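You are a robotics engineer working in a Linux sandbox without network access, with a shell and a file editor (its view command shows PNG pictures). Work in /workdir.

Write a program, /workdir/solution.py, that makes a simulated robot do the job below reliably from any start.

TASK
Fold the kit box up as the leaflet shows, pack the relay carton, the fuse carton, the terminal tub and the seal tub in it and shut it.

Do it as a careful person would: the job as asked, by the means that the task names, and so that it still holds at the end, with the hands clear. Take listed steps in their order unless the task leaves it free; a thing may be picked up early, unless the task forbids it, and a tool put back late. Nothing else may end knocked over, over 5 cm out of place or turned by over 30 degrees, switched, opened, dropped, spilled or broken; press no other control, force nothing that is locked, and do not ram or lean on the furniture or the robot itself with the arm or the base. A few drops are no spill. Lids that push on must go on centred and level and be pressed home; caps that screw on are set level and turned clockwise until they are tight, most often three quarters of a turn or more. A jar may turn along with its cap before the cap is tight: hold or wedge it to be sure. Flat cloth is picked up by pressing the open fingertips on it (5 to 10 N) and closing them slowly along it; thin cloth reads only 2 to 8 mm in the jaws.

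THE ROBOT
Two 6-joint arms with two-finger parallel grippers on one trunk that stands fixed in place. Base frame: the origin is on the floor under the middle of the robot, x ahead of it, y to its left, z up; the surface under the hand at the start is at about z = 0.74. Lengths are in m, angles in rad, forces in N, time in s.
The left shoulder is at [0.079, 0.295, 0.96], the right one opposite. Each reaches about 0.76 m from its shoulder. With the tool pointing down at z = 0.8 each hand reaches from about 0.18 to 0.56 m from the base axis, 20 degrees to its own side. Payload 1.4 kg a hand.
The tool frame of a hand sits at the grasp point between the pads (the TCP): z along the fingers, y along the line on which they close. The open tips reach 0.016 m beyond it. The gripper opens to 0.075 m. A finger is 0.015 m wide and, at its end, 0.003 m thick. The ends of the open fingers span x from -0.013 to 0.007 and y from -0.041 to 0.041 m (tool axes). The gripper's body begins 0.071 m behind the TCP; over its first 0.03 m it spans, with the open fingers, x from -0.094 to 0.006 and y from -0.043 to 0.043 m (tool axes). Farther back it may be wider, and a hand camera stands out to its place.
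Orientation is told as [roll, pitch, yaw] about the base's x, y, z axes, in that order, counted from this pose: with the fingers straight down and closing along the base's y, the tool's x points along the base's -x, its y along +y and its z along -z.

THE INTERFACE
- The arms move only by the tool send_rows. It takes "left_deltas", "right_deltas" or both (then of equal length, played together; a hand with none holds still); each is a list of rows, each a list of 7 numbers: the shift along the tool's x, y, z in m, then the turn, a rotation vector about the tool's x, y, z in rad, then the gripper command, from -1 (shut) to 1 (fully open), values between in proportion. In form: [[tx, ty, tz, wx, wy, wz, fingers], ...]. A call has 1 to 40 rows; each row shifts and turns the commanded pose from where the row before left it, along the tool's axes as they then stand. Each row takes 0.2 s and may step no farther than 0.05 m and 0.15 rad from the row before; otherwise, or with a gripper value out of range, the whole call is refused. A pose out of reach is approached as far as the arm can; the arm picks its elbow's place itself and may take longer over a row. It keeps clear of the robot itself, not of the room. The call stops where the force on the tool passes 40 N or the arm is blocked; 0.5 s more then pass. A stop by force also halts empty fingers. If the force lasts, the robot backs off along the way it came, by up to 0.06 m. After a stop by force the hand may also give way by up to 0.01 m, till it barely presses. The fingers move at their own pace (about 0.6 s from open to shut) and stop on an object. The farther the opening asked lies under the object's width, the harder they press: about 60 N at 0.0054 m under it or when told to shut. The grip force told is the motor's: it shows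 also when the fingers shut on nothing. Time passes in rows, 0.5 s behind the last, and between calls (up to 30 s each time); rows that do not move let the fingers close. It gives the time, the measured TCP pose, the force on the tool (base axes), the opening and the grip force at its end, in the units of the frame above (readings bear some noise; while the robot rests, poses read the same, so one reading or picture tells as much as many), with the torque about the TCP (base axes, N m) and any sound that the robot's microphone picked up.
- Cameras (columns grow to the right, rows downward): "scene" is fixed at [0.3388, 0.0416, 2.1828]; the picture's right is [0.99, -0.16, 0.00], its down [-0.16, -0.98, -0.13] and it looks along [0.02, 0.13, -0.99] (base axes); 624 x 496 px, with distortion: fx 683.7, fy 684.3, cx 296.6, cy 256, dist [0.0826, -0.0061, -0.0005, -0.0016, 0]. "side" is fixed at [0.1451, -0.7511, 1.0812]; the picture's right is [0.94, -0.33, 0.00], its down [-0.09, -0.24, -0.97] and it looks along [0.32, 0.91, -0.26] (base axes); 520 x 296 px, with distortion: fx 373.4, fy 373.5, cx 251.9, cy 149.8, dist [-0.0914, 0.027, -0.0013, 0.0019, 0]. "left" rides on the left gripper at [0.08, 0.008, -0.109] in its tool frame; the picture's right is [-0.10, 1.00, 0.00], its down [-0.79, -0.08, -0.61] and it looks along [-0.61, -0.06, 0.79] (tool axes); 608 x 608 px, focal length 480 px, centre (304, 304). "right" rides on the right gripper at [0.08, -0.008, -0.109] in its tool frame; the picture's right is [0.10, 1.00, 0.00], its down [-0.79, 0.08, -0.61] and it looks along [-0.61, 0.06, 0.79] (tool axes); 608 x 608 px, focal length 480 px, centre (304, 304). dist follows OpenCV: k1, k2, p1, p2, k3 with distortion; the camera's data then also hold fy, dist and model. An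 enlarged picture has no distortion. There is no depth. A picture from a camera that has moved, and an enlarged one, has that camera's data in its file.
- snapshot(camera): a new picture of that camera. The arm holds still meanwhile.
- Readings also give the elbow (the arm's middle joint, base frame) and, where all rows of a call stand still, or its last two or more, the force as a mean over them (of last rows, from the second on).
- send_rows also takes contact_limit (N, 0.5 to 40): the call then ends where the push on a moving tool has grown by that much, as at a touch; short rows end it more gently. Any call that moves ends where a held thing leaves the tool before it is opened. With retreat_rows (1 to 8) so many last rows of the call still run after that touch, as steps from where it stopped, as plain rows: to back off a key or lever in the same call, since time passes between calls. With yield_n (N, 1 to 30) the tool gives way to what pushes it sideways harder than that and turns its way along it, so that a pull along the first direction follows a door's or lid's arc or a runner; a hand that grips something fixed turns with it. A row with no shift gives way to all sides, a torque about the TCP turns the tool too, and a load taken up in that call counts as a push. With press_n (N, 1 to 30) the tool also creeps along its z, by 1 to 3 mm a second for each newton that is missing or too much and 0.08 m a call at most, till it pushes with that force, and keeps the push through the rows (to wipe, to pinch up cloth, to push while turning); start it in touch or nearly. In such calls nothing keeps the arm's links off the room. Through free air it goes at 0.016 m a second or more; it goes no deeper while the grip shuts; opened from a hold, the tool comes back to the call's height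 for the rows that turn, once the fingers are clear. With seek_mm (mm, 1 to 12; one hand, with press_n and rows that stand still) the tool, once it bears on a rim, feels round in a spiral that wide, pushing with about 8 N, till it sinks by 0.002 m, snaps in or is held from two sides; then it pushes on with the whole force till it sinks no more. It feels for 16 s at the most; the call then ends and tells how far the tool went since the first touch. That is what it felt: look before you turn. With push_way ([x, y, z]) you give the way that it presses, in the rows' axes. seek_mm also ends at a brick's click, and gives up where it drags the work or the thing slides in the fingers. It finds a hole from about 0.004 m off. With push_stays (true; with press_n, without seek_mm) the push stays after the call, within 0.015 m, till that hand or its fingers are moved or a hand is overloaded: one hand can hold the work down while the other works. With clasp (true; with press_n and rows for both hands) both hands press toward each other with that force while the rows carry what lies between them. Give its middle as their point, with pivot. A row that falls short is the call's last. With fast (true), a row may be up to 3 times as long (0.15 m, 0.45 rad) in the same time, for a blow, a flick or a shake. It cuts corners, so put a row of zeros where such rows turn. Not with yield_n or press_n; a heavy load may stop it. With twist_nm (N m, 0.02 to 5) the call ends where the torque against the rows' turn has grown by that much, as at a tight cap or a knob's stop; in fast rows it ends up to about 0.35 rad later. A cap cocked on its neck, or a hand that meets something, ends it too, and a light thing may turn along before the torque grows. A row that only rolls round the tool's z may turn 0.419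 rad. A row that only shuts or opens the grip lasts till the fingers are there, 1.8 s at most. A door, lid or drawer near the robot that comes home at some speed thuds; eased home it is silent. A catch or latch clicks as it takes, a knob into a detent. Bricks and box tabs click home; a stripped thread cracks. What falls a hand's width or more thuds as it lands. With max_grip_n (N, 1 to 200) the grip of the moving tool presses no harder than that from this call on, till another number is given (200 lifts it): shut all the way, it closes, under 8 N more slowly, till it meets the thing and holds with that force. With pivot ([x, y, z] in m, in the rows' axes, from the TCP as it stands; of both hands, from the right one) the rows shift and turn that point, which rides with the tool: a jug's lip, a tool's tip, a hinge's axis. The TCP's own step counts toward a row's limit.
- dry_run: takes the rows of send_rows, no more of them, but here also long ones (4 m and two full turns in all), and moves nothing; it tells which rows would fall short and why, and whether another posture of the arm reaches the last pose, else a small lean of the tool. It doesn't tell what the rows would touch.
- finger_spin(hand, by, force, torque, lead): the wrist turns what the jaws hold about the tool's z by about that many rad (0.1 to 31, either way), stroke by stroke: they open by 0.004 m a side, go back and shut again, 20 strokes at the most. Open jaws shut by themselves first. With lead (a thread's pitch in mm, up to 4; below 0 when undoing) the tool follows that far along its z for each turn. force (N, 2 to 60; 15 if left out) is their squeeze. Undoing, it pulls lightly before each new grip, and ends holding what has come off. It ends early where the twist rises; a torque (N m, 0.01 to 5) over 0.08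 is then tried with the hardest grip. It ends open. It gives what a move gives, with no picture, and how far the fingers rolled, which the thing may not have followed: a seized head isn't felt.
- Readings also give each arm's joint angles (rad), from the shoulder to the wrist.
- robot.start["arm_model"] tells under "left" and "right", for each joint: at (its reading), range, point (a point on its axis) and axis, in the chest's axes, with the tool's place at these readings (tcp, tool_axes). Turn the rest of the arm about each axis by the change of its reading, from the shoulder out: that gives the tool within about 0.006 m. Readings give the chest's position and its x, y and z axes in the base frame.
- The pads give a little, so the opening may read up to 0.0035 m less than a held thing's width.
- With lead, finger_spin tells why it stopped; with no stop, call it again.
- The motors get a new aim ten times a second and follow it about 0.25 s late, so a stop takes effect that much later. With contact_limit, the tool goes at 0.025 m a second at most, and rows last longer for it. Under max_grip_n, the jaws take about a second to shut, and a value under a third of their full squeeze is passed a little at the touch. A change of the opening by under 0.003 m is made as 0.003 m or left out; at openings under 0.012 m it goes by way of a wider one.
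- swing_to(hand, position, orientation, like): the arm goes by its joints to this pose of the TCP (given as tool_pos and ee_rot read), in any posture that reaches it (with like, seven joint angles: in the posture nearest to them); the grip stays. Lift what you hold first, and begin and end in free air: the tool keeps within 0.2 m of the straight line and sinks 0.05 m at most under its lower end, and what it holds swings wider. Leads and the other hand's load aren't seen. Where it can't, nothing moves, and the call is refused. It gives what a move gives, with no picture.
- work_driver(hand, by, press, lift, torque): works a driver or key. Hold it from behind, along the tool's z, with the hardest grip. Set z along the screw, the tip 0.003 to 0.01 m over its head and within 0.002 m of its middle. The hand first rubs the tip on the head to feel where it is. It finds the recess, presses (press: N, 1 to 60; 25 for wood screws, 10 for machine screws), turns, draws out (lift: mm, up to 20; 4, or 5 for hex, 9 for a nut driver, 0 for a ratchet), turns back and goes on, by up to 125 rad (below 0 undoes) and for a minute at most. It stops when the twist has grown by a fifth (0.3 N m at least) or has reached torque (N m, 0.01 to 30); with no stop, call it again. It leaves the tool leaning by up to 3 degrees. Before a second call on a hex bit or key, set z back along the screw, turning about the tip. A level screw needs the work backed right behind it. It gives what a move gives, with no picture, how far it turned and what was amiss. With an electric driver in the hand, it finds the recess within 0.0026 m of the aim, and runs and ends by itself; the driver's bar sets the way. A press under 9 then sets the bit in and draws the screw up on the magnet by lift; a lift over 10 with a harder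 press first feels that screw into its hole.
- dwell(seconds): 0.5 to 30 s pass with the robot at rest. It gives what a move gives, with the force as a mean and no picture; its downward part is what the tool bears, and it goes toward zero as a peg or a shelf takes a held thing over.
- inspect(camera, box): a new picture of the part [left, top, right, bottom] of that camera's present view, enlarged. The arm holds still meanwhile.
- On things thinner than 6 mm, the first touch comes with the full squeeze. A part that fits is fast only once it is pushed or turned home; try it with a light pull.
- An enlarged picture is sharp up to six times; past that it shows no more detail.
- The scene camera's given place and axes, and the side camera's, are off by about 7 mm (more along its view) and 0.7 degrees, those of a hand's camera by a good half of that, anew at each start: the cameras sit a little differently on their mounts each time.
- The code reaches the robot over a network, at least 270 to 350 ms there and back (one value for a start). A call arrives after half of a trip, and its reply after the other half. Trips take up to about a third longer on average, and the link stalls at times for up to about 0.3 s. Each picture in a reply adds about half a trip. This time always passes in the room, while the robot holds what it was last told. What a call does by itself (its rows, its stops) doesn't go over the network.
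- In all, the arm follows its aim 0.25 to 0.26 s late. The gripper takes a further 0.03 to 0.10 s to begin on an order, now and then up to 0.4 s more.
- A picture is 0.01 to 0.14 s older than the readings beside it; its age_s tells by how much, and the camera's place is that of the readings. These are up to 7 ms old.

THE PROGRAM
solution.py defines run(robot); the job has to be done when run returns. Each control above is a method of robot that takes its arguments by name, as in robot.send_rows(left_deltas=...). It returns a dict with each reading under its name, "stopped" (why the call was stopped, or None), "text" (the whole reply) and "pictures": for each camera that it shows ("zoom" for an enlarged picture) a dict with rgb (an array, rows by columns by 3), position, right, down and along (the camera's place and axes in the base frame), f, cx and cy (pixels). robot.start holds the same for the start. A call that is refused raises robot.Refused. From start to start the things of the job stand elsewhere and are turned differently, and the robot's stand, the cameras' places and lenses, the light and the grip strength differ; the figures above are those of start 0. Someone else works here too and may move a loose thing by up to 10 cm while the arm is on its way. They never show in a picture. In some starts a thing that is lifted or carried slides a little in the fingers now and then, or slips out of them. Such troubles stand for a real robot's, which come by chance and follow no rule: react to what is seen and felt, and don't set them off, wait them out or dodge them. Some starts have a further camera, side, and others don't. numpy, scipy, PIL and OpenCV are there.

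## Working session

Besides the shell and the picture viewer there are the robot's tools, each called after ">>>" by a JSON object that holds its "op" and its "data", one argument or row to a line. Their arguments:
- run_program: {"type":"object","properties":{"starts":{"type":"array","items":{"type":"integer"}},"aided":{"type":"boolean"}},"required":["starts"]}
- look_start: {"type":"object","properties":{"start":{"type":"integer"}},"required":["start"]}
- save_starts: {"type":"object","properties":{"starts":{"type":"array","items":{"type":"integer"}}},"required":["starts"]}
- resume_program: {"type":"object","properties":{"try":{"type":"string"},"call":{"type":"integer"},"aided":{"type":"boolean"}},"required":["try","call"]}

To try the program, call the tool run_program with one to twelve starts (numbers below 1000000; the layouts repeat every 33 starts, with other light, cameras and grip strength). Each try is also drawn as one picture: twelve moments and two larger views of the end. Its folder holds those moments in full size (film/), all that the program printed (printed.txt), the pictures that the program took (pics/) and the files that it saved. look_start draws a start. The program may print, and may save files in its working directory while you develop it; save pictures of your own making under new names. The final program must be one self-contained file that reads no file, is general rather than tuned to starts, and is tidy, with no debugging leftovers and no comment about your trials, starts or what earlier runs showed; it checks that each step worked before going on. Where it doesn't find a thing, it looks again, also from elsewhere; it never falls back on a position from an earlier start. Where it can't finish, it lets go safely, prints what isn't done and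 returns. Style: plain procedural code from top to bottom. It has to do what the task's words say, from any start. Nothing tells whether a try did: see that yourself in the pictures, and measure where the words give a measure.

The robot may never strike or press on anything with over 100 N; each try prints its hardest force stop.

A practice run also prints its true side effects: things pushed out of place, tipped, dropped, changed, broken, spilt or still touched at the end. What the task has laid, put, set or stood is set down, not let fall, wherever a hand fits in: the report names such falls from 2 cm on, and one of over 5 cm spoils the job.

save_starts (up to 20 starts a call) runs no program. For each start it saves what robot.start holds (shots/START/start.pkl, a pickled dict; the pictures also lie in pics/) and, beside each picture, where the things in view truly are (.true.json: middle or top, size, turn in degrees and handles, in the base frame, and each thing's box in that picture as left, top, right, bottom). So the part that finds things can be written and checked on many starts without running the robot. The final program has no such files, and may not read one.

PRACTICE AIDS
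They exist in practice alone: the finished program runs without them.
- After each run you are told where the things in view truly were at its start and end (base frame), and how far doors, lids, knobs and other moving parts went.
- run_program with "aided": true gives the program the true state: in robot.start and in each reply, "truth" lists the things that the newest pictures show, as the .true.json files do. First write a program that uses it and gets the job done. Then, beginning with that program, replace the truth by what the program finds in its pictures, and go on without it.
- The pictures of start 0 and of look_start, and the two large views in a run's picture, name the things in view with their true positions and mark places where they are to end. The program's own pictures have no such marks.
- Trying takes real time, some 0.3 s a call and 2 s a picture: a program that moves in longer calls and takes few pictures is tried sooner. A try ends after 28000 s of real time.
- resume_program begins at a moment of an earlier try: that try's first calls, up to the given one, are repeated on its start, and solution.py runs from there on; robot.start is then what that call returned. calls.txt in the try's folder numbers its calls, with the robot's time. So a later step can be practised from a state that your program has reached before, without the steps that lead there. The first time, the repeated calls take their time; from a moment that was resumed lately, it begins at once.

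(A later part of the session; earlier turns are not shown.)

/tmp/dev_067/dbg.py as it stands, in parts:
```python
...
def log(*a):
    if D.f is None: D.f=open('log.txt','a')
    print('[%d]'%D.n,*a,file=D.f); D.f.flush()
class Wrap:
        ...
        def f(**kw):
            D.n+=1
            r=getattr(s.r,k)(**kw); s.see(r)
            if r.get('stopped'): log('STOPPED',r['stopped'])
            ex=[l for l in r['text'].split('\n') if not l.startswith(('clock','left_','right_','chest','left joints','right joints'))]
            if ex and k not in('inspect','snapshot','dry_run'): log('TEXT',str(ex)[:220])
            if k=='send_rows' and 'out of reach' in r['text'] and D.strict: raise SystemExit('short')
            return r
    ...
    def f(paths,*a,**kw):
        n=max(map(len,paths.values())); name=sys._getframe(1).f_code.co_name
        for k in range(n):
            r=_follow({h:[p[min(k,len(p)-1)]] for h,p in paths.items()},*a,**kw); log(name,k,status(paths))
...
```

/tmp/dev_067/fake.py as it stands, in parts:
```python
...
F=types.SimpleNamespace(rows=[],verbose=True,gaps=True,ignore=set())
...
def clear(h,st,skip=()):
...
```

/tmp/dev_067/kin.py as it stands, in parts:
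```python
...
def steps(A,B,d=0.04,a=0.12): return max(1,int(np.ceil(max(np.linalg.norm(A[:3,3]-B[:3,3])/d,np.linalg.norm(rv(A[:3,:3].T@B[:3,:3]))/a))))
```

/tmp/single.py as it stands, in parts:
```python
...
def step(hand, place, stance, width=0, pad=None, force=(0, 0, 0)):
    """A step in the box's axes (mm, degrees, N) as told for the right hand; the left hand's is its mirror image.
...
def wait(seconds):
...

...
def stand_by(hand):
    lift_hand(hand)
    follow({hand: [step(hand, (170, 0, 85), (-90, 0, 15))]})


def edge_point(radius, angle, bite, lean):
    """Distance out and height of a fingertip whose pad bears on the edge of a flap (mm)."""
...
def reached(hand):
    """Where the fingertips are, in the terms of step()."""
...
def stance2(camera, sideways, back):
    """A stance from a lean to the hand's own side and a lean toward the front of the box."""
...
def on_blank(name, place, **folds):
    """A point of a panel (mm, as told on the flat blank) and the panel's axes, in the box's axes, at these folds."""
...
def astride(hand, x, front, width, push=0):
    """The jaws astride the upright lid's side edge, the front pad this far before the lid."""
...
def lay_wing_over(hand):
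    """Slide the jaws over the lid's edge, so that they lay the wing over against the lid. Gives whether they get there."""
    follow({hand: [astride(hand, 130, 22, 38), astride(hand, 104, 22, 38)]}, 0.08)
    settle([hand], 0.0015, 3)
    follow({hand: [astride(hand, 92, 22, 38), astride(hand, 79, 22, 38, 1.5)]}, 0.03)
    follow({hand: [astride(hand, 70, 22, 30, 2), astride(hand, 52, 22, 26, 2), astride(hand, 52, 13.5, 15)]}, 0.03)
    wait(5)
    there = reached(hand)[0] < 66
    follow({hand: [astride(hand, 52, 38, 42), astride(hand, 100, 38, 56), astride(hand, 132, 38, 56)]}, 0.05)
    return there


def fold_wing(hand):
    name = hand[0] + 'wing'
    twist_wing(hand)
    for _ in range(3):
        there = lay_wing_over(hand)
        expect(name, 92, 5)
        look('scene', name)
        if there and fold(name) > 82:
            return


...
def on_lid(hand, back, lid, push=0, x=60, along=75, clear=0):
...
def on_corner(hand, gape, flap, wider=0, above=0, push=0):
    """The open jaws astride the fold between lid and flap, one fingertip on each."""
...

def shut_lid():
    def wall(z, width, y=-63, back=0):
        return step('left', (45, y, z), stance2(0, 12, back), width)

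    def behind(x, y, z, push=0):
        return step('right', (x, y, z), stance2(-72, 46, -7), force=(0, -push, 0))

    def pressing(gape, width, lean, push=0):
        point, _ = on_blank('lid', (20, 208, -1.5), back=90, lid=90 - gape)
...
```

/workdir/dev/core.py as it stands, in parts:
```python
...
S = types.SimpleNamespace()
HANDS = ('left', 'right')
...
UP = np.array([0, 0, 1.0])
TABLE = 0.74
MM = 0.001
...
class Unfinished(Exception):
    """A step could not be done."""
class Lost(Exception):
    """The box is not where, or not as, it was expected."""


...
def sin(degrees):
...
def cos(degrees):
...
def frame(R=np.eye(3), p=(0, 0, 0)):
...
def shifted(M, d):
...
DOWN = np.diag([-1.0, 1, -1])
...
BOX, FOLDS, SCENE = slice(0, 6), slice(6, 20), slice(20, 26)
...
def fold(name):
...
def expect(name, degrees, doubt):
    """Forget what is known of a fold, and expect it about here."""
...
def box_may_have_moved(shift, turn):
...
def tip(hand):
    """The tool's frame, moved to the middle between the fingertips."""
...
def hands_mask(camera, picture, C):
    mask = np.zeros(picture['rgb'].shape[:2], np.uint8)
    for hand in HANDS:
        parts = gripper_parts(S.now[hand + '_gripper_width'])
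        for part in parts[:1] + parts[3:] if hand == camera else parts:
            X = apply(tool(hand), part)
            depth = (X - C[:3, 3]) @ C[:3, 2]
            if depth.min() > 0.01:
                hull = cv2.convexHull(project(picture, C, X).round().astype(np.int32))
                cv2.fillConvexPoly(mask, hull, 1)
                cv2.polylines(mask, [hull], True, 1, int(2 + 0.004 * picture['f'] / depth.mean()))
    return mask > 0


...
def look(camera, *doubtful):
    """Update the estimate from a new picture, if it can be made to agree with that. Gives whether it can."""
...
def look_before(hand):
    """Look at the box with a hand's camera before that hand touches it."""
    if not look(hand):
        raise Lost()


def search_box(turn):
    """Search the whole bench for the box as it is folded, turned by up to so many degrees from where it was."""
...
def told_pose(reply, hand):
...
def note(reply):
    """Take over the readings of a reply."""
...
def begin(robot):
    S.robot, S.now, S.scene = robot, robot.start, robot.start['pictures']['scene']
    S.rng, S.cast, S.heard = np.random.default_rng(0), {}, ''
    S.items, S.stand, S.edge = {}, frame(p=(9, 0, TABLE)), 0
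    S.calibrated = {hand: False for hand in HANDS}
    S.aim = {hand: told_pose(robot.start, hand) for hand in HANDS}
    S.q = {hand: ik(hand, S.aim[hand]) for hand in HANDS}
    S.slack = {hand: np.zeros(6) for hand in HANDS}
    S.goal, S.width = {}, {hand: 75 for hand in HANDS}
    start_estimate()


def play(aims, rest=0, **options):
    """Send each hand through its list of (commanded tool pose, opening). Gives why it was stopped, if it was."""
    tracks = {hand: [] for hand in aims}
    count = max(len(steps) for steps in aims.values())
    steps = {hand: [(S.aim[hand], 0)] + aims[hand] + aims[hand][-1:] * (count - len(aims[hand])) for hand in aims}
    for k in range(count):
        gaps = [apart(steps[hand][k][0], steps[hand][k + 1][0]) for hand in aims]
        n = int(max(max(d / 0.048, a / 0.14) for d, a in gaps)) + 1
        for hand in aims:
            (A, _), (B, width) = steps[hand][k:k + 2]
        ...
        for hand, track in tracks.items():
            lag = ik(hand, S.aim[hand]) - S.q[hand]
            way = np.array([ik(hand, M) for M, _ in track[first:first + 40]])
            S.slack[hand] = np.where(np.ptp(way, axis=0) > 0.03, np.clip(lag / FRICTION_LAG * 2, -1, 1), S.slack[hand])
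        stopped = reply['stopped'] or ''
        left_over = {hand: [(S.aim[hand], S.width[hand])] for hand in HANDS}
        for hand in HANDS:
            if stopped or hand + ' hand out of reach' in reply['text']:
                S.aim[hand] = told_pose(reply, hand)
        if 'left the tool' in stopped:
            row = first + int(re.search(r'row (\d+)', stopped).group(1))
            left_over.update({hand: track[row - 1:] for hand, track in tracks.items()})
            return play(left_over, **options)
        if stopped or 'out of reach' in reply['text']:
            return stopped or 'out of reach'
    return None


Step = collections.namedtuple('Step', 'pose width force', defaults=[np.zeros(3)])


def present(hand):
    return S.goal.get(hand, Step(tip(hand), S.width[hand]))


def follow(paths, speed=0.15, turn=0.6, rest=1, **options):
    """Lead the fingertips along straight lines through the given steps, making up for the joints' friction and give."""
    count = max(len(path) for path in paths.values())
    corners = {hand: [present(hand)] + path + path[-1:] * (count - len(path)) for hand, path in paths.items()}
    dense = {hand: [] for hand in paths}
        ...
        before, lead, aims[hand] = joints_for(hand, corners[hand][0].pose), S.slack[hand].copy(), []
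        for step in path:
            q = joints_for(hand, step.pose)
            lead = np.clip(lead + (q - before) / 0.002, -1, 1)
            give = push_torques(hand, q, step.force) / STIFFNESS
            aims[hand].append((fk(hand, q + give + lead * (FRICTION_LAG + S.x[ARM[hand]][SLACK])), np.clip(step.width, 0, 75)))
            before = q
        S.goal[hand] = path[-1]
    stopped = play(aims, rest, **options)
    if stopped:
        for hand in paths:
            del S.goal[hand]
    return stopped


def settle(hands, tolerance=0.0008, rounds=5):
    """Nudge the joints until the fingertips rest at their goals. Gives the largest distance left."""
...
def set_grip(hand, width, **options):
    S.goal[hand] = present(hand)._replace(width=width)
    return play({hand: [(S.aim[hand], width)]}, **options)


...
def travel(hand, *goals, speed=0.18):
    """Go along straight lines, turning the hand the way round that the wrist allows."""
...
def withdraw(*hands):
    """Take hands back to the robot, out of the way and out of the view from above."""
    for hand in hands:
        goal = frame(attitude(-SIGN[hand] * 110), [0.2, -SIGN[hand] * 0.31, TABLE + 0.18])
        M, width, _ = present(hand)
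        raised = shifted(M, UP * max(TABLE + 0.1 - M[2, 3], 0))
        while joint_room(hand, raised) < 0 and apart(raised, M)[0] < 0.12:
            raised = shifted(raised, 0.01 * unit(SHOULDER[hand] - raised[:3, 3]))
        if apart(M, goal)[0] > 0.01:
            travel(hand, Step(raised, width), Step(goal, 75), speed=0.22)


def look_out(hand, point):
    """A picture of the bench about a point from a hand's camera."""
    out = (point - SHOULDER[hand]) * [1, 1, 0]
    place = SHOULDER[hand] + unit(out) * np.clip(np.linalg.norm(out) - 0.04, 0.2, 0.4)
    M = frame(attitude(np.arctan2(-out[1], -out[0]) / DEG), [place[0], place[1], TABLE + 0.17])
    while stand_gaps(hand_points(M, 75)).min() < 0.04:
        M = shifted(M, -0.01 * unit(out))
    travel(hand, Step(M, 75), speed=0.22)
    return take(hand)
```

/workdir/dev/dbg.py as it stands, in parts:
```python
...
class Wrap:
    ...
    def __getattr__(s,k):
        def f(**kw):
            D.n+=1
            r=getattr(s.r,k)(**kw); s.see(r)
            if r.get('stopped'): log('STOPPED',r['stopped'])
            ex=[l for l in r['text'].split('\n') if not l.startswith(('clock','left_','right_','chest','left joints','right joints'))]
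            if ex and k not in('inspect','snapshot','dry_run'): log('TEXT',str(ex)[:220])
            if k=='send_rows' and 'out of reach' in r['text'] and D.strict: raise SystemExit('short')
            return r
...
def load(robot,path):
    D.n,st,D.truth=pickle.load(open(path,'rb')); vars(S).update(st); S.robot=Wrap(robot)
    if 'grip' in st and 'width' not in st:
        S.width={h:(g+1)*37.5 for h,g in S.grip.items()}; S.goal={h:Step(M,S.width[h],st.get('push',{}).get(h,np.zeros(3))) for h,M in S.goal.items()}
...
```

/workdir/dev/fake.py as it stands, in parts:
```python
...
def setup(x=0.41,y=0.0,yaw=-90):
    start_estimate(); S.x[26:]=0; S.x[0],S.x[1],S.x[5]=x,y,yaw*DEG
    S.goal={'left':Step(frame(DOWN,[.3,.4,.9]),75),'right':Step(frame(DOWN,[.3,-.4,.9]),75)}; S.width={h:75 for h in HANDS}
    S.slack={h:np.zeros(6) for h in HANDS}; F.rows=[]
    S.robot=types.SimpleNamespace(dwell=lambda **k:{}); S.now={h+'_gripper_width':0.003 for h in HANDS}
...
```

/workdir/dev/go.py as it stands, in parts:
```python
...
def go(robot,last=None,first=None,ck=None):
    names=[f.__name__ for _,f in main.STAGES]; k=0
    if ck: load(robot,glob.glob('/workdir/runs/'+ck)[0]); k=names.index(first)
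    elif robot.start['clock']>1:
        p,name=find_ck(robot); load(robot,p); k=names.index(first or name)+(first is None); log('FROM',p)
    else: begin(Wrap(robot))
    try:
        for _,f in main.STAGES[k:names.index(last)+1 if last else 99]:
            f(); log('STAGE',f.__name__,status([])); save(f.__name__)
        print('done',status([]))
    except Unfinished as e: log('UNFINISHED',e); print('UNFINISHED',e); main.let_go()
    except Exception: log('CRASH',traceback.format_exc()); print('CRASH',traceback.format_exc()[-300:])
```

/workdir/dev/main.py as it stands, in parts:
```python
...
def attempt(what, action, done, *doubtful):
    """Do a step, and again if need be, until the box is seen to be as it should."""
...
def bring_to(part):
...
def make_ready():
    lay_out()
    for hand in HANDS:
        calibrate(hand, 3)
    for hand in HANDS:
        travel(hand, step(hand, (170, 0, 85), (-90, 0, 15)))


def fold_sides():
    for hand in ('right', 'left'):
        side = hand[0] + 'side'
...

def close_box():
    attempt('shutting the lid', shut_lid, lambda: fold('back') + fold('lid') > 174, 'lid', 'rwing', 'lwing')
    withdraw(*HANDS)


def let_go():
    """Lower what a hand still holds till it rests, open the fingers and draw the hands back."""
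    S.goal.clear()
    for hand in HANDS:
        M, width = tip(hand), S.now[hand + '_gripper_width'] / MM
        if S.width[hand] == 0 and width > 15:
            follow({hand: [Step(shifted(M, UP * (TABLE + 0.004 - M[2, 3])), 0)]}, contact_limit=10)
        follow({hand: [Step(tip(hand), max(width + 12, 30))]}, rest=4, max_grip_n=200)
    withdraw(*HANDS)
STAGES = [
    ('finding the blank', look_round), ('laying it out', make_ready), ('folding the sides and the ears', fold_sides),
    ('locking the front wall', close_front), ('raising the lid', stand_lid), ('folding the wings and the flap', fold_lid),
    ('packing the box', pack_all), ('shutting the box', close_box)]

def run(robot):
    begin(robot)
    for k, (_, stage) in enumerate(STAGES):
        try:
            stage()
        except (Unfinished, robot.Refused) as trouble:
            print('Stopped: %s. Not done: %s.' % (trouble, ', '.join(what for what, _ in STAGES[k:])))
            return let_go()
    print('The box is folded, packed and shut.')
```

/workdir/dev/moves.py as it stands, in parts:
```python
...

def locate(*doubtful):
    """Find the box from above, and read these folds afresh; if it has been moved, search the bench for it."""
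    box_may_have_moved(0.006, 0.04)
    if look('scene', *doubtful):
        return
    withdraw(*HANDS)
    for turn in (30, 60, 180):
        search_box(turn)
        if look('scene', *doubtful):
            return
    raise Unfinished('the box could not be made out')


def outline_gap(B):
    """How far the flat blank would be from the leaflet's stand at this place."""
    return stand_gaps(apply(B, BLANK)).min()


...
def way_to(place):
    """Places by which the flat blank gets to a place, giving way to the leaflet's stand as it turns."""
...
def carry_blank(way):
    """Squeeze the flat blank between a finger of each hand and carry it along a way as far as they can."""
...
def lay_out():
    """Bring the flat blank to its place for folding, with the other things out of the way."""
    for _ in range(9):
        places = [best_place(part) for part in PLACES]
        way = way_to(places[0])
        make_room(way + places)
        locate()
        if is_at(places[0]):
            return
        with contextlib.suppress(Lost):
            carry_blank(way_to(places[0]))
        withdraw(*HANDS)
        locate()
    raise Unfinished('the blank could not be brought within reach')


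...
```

```bash
cd /workdir; python - <<'E'
s=open('dev/core.py').read()
s=s.replace('''    """The box is not where, or not as, it was expected."""''','''    """The box is not where, or not as, it was expected, or a hand ran into something."""''')
s=s.replace("S.goal, S.width = {}, {hand: 75 for hand in HANDS}","S.goal, S.width, S.adrift = {}, {hand: 75 for hand in HANDS}, set()")
s=s.replace('''                S.aim[hand] = told_pose(reply, hand)
        if 'left the tool' in stopped:''','''                S.aim[hand] = told_pose(reply, hand)
                S.adrift.add(hand)
        if 'left the tool' in stopped:''')
s=s.replace('''        if stopped or 'out of reach' in reply['text']:
            return stopped or 'out of reach'
    return None
''','''        if stopped or 'out of reach' in reply['text']:
            S.goal = {hand: goal for hand, goal in S.goal.items() if hand not in aims and not stopped}
            if stopped:
                raise Lost(stopped)
            return


def anchor(hand):
    """A stop leaves the commanded pose in doubt; in free air, command it afresh."""
    if hand in S.adrift:
        R, position = S.aim[hand][:3, :3], S.aim[hand][:3, 3]
        with contextlib.suppress(S.robot.Refused):
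            note(S.robot.swing_to(hand=hand, position=position.tolist(), like=S.now[hand + '_joint angles'],
                                  orientation=Rotation.from_matrix(R @ DOWN).as_euler('xyz').tolist()))
            S.adrift.remove(hand)
''')
s=s.replace('''"""Send each hand through its list of (commanded tool pose, opening). Gives why it was stopped, if it was."""''','''"""Send each hand through its list of (commanded tool pose, opening)."""''')
s=s.replace('''    stopped = play(aims, rest, **options)
    if stopped:
        for hand in paths:
            del S.goal[hand]
    return stopped
''','''    play(aims, rest, **options)
''')
s=s.replace("    return play({hand: [(S.aim[hand], width)]}, **options)","    play({hand: [(S.aim[hand], width)]}, **options)")
s=s.replace('''            travel(hand, Step(raised, width), Step(goal, 75), speed=0.22)
''','''            travel(hand, Step(raised, width), Step(goal, 75), speed=0.22)
        anchor(hand)


def release(*hands):
    """Take the force off hands, lower what they carry till it rests, open their fingers and back them off a little."""
    S.goal.clear()
    for hand in hands:
        M, width = tip(hand), S.now[hand + '_gripper_width'] / MM
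        if S.width[hand] == 0 and width > 15:
            with contextlib.suppress(Lost):
                follow({hand: [Step(shifted(M, UP * (TABLE + 0.004 - M[2, 3])), 0)]}, contact_limit=10)
        follow({hand: [Step(tip(hand), S.width[hand])]})
    for hand in hands:
        M, width = tip(hand), max(S.now[hand + '_gripper_width'] / MM + 10, 20)
        set_grip(hand, min(width, 75), rest=3, max_grip_n=200)
        follow({hand: [Step(M @ frame(p=(0, 0, -0.035)), width)]}, 0.08)
''')
open('dev/core.py','w').write(s)

s=open('dev/steps.py').read()
s=s.replace('''    follow({hand: [step(hand, (170, 0, 85), (-90, 0, 15))]})


def edge_point''','''    travel(hand, step(hand, (170, 0, 85), (-90, 0, 15)))
    anchor(hand)


def edge_point''')
old=s[s.index("    follow({hand: [astride(hand, 70, 22, 30, 2)"):s.index("def fold_wing(hand)")]
s=s.replace(old,'''    follow({hand: [astride(hand, 70, 22, 30, 2), astride(hand, 50, 22, 26, 2.5)]}, 0.03, rest=2)
    there = reached(hand)[0] < 68
    if there:
        settle([hand], 0.004, 2)
        follow({hand: [astride(hand, 48, 11, 12.5, 1)]}, 0.03)
        wait(5)
    follow({hand: [astride(hand, 50, 38, 42), astride(hand, 100, 38, 56), astride(hand, 132, 38, 56)]}, 0.05)
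    return there


''')
old=s[s.index("def shut_lid"):]
s=s.replace(old,'''def spread_walls():
    """Push the side walls outward, as far as their ears let them, to make room for the wings."""
    def both(*steps):
        return {hand: [step(hand, (x, -12, z), stance2(-90, 2, 6), force=(push, 0, 0)) for x, z, push in steps] for hand in HANDS}
    follow(both((76, 85, 0), (76, 58, 0)))
    for hand in HANDS:
        look_before(hand)
    follow(both((76, 33, 0), (83, 33, 0), (83, 33, 5)), 0.04, rest=6)
    follow(both((80, 33, 0), (77, 58, 0), (100, 85, 0)), 0.06)


def on_roll(z, width, y=-63, back=0):
    return step('left', (45, y, z), stance2(0, 12, back), width)


def swing_lid():
    """Push the lid over, while the other hand holds the box at first. Gives whether its wings go in between the walls."""
    back, lid = fold('back'), fold('lid')
    follow({'left': [on_roll(85, 34), on_roll(60, 34)],
            'right': [on_lid('right', back, lid, x=140, clear=15), on_lid('right', back, lid, clear=15)]}, 0.1)
    look_before('left')
    follow({'left': [on_roll(32, 34)]}, 0.06)
    set_grip('left', 0)
    follow({'right': [on_lid('right', b, a, f) for b, a, f in ((back, lid, 0), (60, 22, 0.5), (75, 25, 0.8), (86, 27, 1))]}, 0.05)
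    set_grip('left', 30)
    follow({'left': [on_roll(56, 30, back=15), on_roll(60, 30, -115, 15)]}, 0.1)
    follow({'right': [on_lid('right', 90, a, 2.2) for a in (36, 47, 59)]}, 0.05, rest=2)
    lag = (reached('right') - on_blank('lid', (60, 184.8, -5), back=90, lid=59)[0]) @ [0, sin(31), cos(31)]
    expect('back', 90, 1)
    expect('lid', 59 - 0.76 * lag, 5)
    box_may_have_moved(0.003, 0.03)
    if look('left', 'lid') and fold('lid') > 50:
        return True
    way = [on_lid('right', b, a) for b, a in ((90, 42), (80, 30), (60, 24))]
    follow({'right': way + [on_lid('right', 49, 23, x=x, clear=15) for x in (60, 140)]}, 0.05)
    expect('back', 49, 5)
    expect('lid', 23, 5)
    return False


def tuck_flap():
    """Bend the flap in behind the front wall, with a finger behind the box, and press the lid down."""
    def behind(x, y, z, push=0):
        return step('right', (x, y, z), stance2(-72, 46, -7), force=(0, -push, 0))

    def pressing(gape, width, lean, push=0):
        point, _ = on_blank('lid', (20, 208, -1.5), back=90, lid=90 - gape)
        return step('left', point, stance2(0, 18, lean), width, 90, (0, 0, -push))
    follow({'right': [on_lid('right', 90, 59, 2.2)]}, 0.05)
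    settle(['right'], 0.003, 2)
    follow({'left': [on_roll(125, 40, -115, 10), on_corner('left', 32, 70, 6, 25), on_corner('left', 32, 70, 6, 4)]}, 0.1)
    follow({'left': [on_corner('left', 26, 70, 4)]}, 0.04)
    follow({'right': [on_lid('right', 90, 58, clear=15), behind(70, 92, 75), behind(40, 92, 14), behind(-8, 88, 10)]}, 0.1)
    follow({'right': [behind(-8, 75, 10)]}, 0.03)
    tuck = (25, 80, 1.2), (25, 90, 2.7), (25, 100, 4.2), (24, 108, 5.2), (17, 108, 5.2), (11, 104, 4.5)
    follow({'left': [on_corner('left', gape, flap, push=f) for gape, flap, f in tuck],
            'right': [behind(-8, 75, 10, max(f - 2, 0)) for _, _, f in tuck]}, 0.02)
    follow({'left': [pressing(10, 35, 20, 2), pressing(6, 32, 10, 3), pressing(0, 31, 0, 4), pressing(0, 31, 0, 6)],
            'right': [behind(-8, 75, 10)]}, 0.03)
    wait(10)
    follow({'left': [pressing(0, 31, 0), pressing(25, 31, 0)], 'right': [behind(-8, 88, 10), behind(60, 92, 60)]}, 0.03)
    for name, degrees in (('back', 88), ('lid', 92), ('flap', 86)):
        expect(name, degrees, 4)
    stand_by('right')
    follow({'left': [step('left', (130, -20, 85), stance2(-10, 22, 5), 75)]})
    look('left', 'lid', 'back')
''')
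open('dev/steps.py','w').write(s)

s=open('dev/moves.py').read()
old=s[s.index("def locate"):s.index("def outline_gap")]
s=s.replace(old,'''def locate(*doubtful, earlier=None):
    """Find the box from above and read these folds afresh; if need be, search the bench for it, also as folded earlier."""
    box_may_have_moved(0.006, 0.04)
    if look('scene', *doubtful):
        return
    withdraw(*HANDS)
    x, P = S.x.copy(), S.P.copy()
    for turn in (30, 60, 180):
        for folds in [x[FOLDS]] if earlier is None else [x[FOLDS], earlier]:
            S.x, S.P = x.copy(), P.copy()
            S.x[FOLDS] = folds
            search_box(turn)
            if look('scene', *doubtful):
                return
    raise Unfinished('the box could not be made out')


''')
s=s.replace('''        with contextlib.suppress(Lost):
            carry_blank(way_to(places[0]))
''','''        try:
            carry_blank(way_to(places[0]))
        except Lost:
            release(*HANDS)
''')
open('dev/moves.py','w').write(s)

s=open('dev/main.py').read()
s=s.replace('''        with contextlib.suppress(Lost):
            action()
        for hand in HANDS:
            stand_by(hand)
        locate(*doubtful)
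''','''        earlier = S.x[FOLDS].copy()
        try:
            action()
        except Lost:
            core.trace('LOST')  #dev
            release(*HANDS)
        for hand in HANDS:
            stand_by(hand)
        locate(*doubtful, earlier=earlier)
''')
s=s.replace('''    for hand in HANDS:
        travel(hand, step(hand, (170, 0, 85), (-90, 0, 15)))
''','''    for hand in HANDS:
        stand_by(hand)
''')
old=s[s.index("def close_box"):s.index("STAGES")]
s=s.replace(old,'''def close_box():
    def shut():
        bring_to('wings')
        for hand in HANDS:
            stand_by(hand)
        spread_walls()
        if swing_lid():
            tuck_flap()
    attempt('shutting the lid', shut, lambda: fold('back') + fold('lid') > 174, 'lid', 'rwing', 'lwing')
    withdraw(*HANDS)


''')
old=s[s.index("def run(robot)"):]
s=s.replace(old,'''def carry_out(stage):
    """Do a stage; where a hand runs into something, let go, find the box again and take the stage up once more."""
    for _ in range(2):
        try:
            return stage()
        except Lost:
            core.trace('LOST STAGE')  #dev
            release(*HANDS)
            withdraw(*HANDS)
            locate()
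    stage()


def run(robot):
    begin(robot)
    for k, (_, stage) in enumerate(STAGES):
        try:
            carry_out(stage)
        except (Unfinished, Lost, robot.Refused) as trouble:
            print('Stopped: %s. Not done: %s.' % (trouble, ', '.join(what for what, _ in STAGES[k:])))
            with contextlib.suppress(Lost, robot.Refused):
                release(*HANDS)
                withdraw(*HANDS)
            return
    print('The box is folded, packed and shut.')
''')
open('dev/main.py','w').write(s)
s=open('dev/core.py').read()
s=s.replace("        raise Lost()","        raise Lost('the box is not as expected')")
open('dev/core.py','w').write(s)
s=open('dev/steps.py').read()
s=s.replace("        raise Lost()","        raise Lost('the front wall lies flat')")
open('dev/steps.py','w').write(s)
s=open('dev/go.py').read()
s=s.replace("f(); log('STAGE'","main.carry_out(f); log('STAGE'").replace("main.let_go()","release(*HANDS); withdraw(*HANDS)")
open('dev/go.py','w').write(s)
s=open('dev/dbg.py').read()
s=s.replace("vars(S).update(st); S.robot=Wrap(robot)","S.adrift=set(HANDS); vars(S).update(st); S.robot=Wrap(robot)")
s=s.replace("not l.startswith(('clock',","not l.startswith(('clock','stops so far','stopped in row',")
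open('dev/dbg.py','w').write(s)
s=open('dev/fake.py').read()
s=s.replace("S.slack={h:np.zeros(6) for h in HANDS}; F.rows=[]","S.slack={h:np.zeros(6) for h in HANDS}; F.rows=[]; S.adrift=set()")
open('dev/fake.py','w').write(s)
E
python tools/build.py /tmp/single.py;  python tools/reh.py "
import main
for n,a in dict(rside=90,lside=90,rfe=90,lfe=90,rbe=84,lbe=84,front=90,top=84,inner=95,back=48,lid=20).items(): expect(n,a,1)
main.fold_lid(); F.rows=[]; S.edge=0.1; S.stand=frame(p=(9,0,TABLE)); main.close_box()" 0.385 0 -92; grep CHECKPOINT runs/068_start{3,4,9,13,16}/log.txt | grep -E "stand_lid|pack_all" | cut -c1-90
```

```text
2044 lines
lift_hand      j 0.65 r4@1 gap 90 finger/body@1 x 304 finger z 86 body card 21 finger/back@0
travel         j 0.29 l4@3 gap 80 finger/body@0 x -66 fore z 127 body 
spread_walls   j 0.71 l4@0 gap -2 nose/nose@0 x 256 cam z 114 body card -1 finger/lside@1
swing_lid      j 0.65 r5@0 gap 52 nose/body@3 x 199 finger z 100 body card -1 finger/lid@0
tuck_flap      j 0.62 r3@0 gap 34 finger/body@0 x 209 finger z 36 body card -1 finger/lid@0
runs/068_start3/log.txt:[307] CHECKPOINT stand_lid call 307 clock 728.3 real 1089
runs/068_start3/log.txt:[463] CHECKPOINT pack_all call 463 clock 1085.0 real 1692
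runs/068_start4/log.txt:[344] CHECKPOINT stand_lid call 344 clock 811.7 real 1225
runs/068_start4/log.txt:[485] CHECKPOINT pack_all call 485 clock 1148.2 real 1808
runs/068_start9/log.txt:[350] CHECKPOINT stand_lid call 350 clock 809.4 real 1204
runs/068_start9/log.txt:[492] CHECKPOINT pack_all call 492 clock 1138.2 real 1766
runs/068_start13/log.txt:[324] CHECKPOINT stand_lid call 324 clock 773.9 real 1152
runs/068_start13/log.txt:[469] CHECKPOINT pack_all call 469 clock 1110.3 real 1744
runs/068_start16/log.txt:[406] CHECKPOINT stand_lid call 406 clock 940.9 real 1355
runs/068_start16/log.txt:[547] CHECKPOINT pack_all call 547 clock 1265.3 real 1892
```

```bash
cd /workdir; for st in "-90, 10, 6" "-90, 14, 6" "-70, 10, 6" "-60, 8, 4" "-45, 6, 4"; do sed "s/stance2(-90, 2, 6)/stance2($st)/" dev/steps.py | awk '/^def spread_walls/{f=1} /^def on_roll/{f=0} f' > /tmp/sw.py; echo "$st"; for P in "0.385 0 -92" "0.32 -0.08 -90"; do python tools/reh.py "
for n,a in dict(rside=90,lside=90,rfe=90,lfe=90,rbe=84,lbe=84,front=90,top=84,inner=95,back=48,lid=22,flap=70,rwing=90,lwing=90).items(): expect(n,a,1)
F.verbose=False; stand_by('left'); stand_by('right'); F.rows=[]; F.ignore={'lside','rside'}
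exec(open('/tmp/sw.py').read()); spread_walls()" $P; done; done
```

```text
-90, 10, 6
spread_walls   j 0.76 l4@0 gap 56 nose/nose@0 x 255 cam z 107 body card 10 finger/rwing@0
spread_walls   j 0.76 r3@2 gap 50 nose/nose@0 x 194 cam z 107 body card 10 finger/lwing@0
-90, 14, 6
spread_walls   j 0.77 l4@0 gap 85 nose/nose@0 x 255 cam z 103 body card 10 finger/lwing@0
spread_walls   j 0.74 r3@2 gap 80 nose/nose@0 x 194 cam z 103 body card 10 finger/lwing@0
-70, 10, 6
spread_walls   j 0.75 l4@0 gap 22 nose/nose@0 x 255 cam z 109 body card 7 finger/lwing@0
spread_walls   j 0.78 r3@2 gap 16 nose/nose@1 x 194 cam z 109 body card 7 finger/rwing@0
-60, 8, 4
spread_walls   j 0.72 l4@0 gap -9 nose/nose@0 x 264 cam z 112 body card 0 body/lwing@1
spread_walls   j 0.75 l4@0 gap -15 nose/nose@0 x 203 cam z 112 body card 0 body/lwing@1
-45, 6, 4
spread_walls   j 0.70 l4@0 gap -45 nose/nose@1 x 275 cam z 115 body card 26 body/rwing@1
spread_walls   j 0.71 l4@0 gap -50 nose/nose@0 x 216 cam z 115 body card 26 body/rwing@1
```

```bash
cd /workdir; python - <<'E'
s=open('dev/steps.py').read()
s=s.replace("step(hand, (x, -12, z), stance2(-90, 2, 6), force=(push, 0, 0))","step(hand, (x, -18, z), stance2(-90, 12, 6), force=(push, 0, 0))")
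s=s.replace("follow(both((76, 85, 0), (76, 58, 0)))","follow(both((73, 85, 0), (73, 58, 0)))")
s=s.replace("follow(both((76, 33, 0), (83, 33, 0), (83, 33, 5)), 0.04, rest=6)","follow(both((73, 33, 0), (79, 33, 0), (79, 33, 5)), 0.04, rest=6)")
s=s.replace("follow(both((80, 33, 0), (77, 58, 0), (100, 85, 0)), 0.06)","follow(both((76, 33, 0), (76, 58, 0), (110, 85, 0)), 0.06)")
open('dev/steps.py','w').write(s)
E
python tools/reh.py "
import main
for n,a in dict(rside=90,lside=90,rfe=90,lfe=90,rbe=84,lbe=84,front=90,top=84,inner=95,back=48,lid=22,flap=70,rwing=90,lwing=90).items(): expect(n,a,1)
S.edge=0.1; S.stand=frame(p=(9,0,TABLE)); main.close_box()" 0.385 0 -92
cat > solution.py <<'E'
import sys; sys.path.insert(0,'/workdir/dev')
from go import *
def run(robot): go(robot)
E
```

```text
lift_hand      j 0.47 l4@0 gap 90 finger/body@1 x 80 fore z 86 body card 21 finger/back@0
travel         j 0.29 l4@3 gap 80 finger/body@0 x -66 fore z 127 body 
spread_walls   j 0.77 l4@0 gap 63 nose/nose@1 x 249 cam z 105 body card -1 finger/rside@1
swing_lid      j 0.65 r5@0 gap 52 nose/body@3 x 199 finger z 112 body card -1 finger/rwing@0
tuck_flap      j 0.62 r3@0 gap 34 finger/body@0 x 209 finger z 36 body card -1 finger/lid@0
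```

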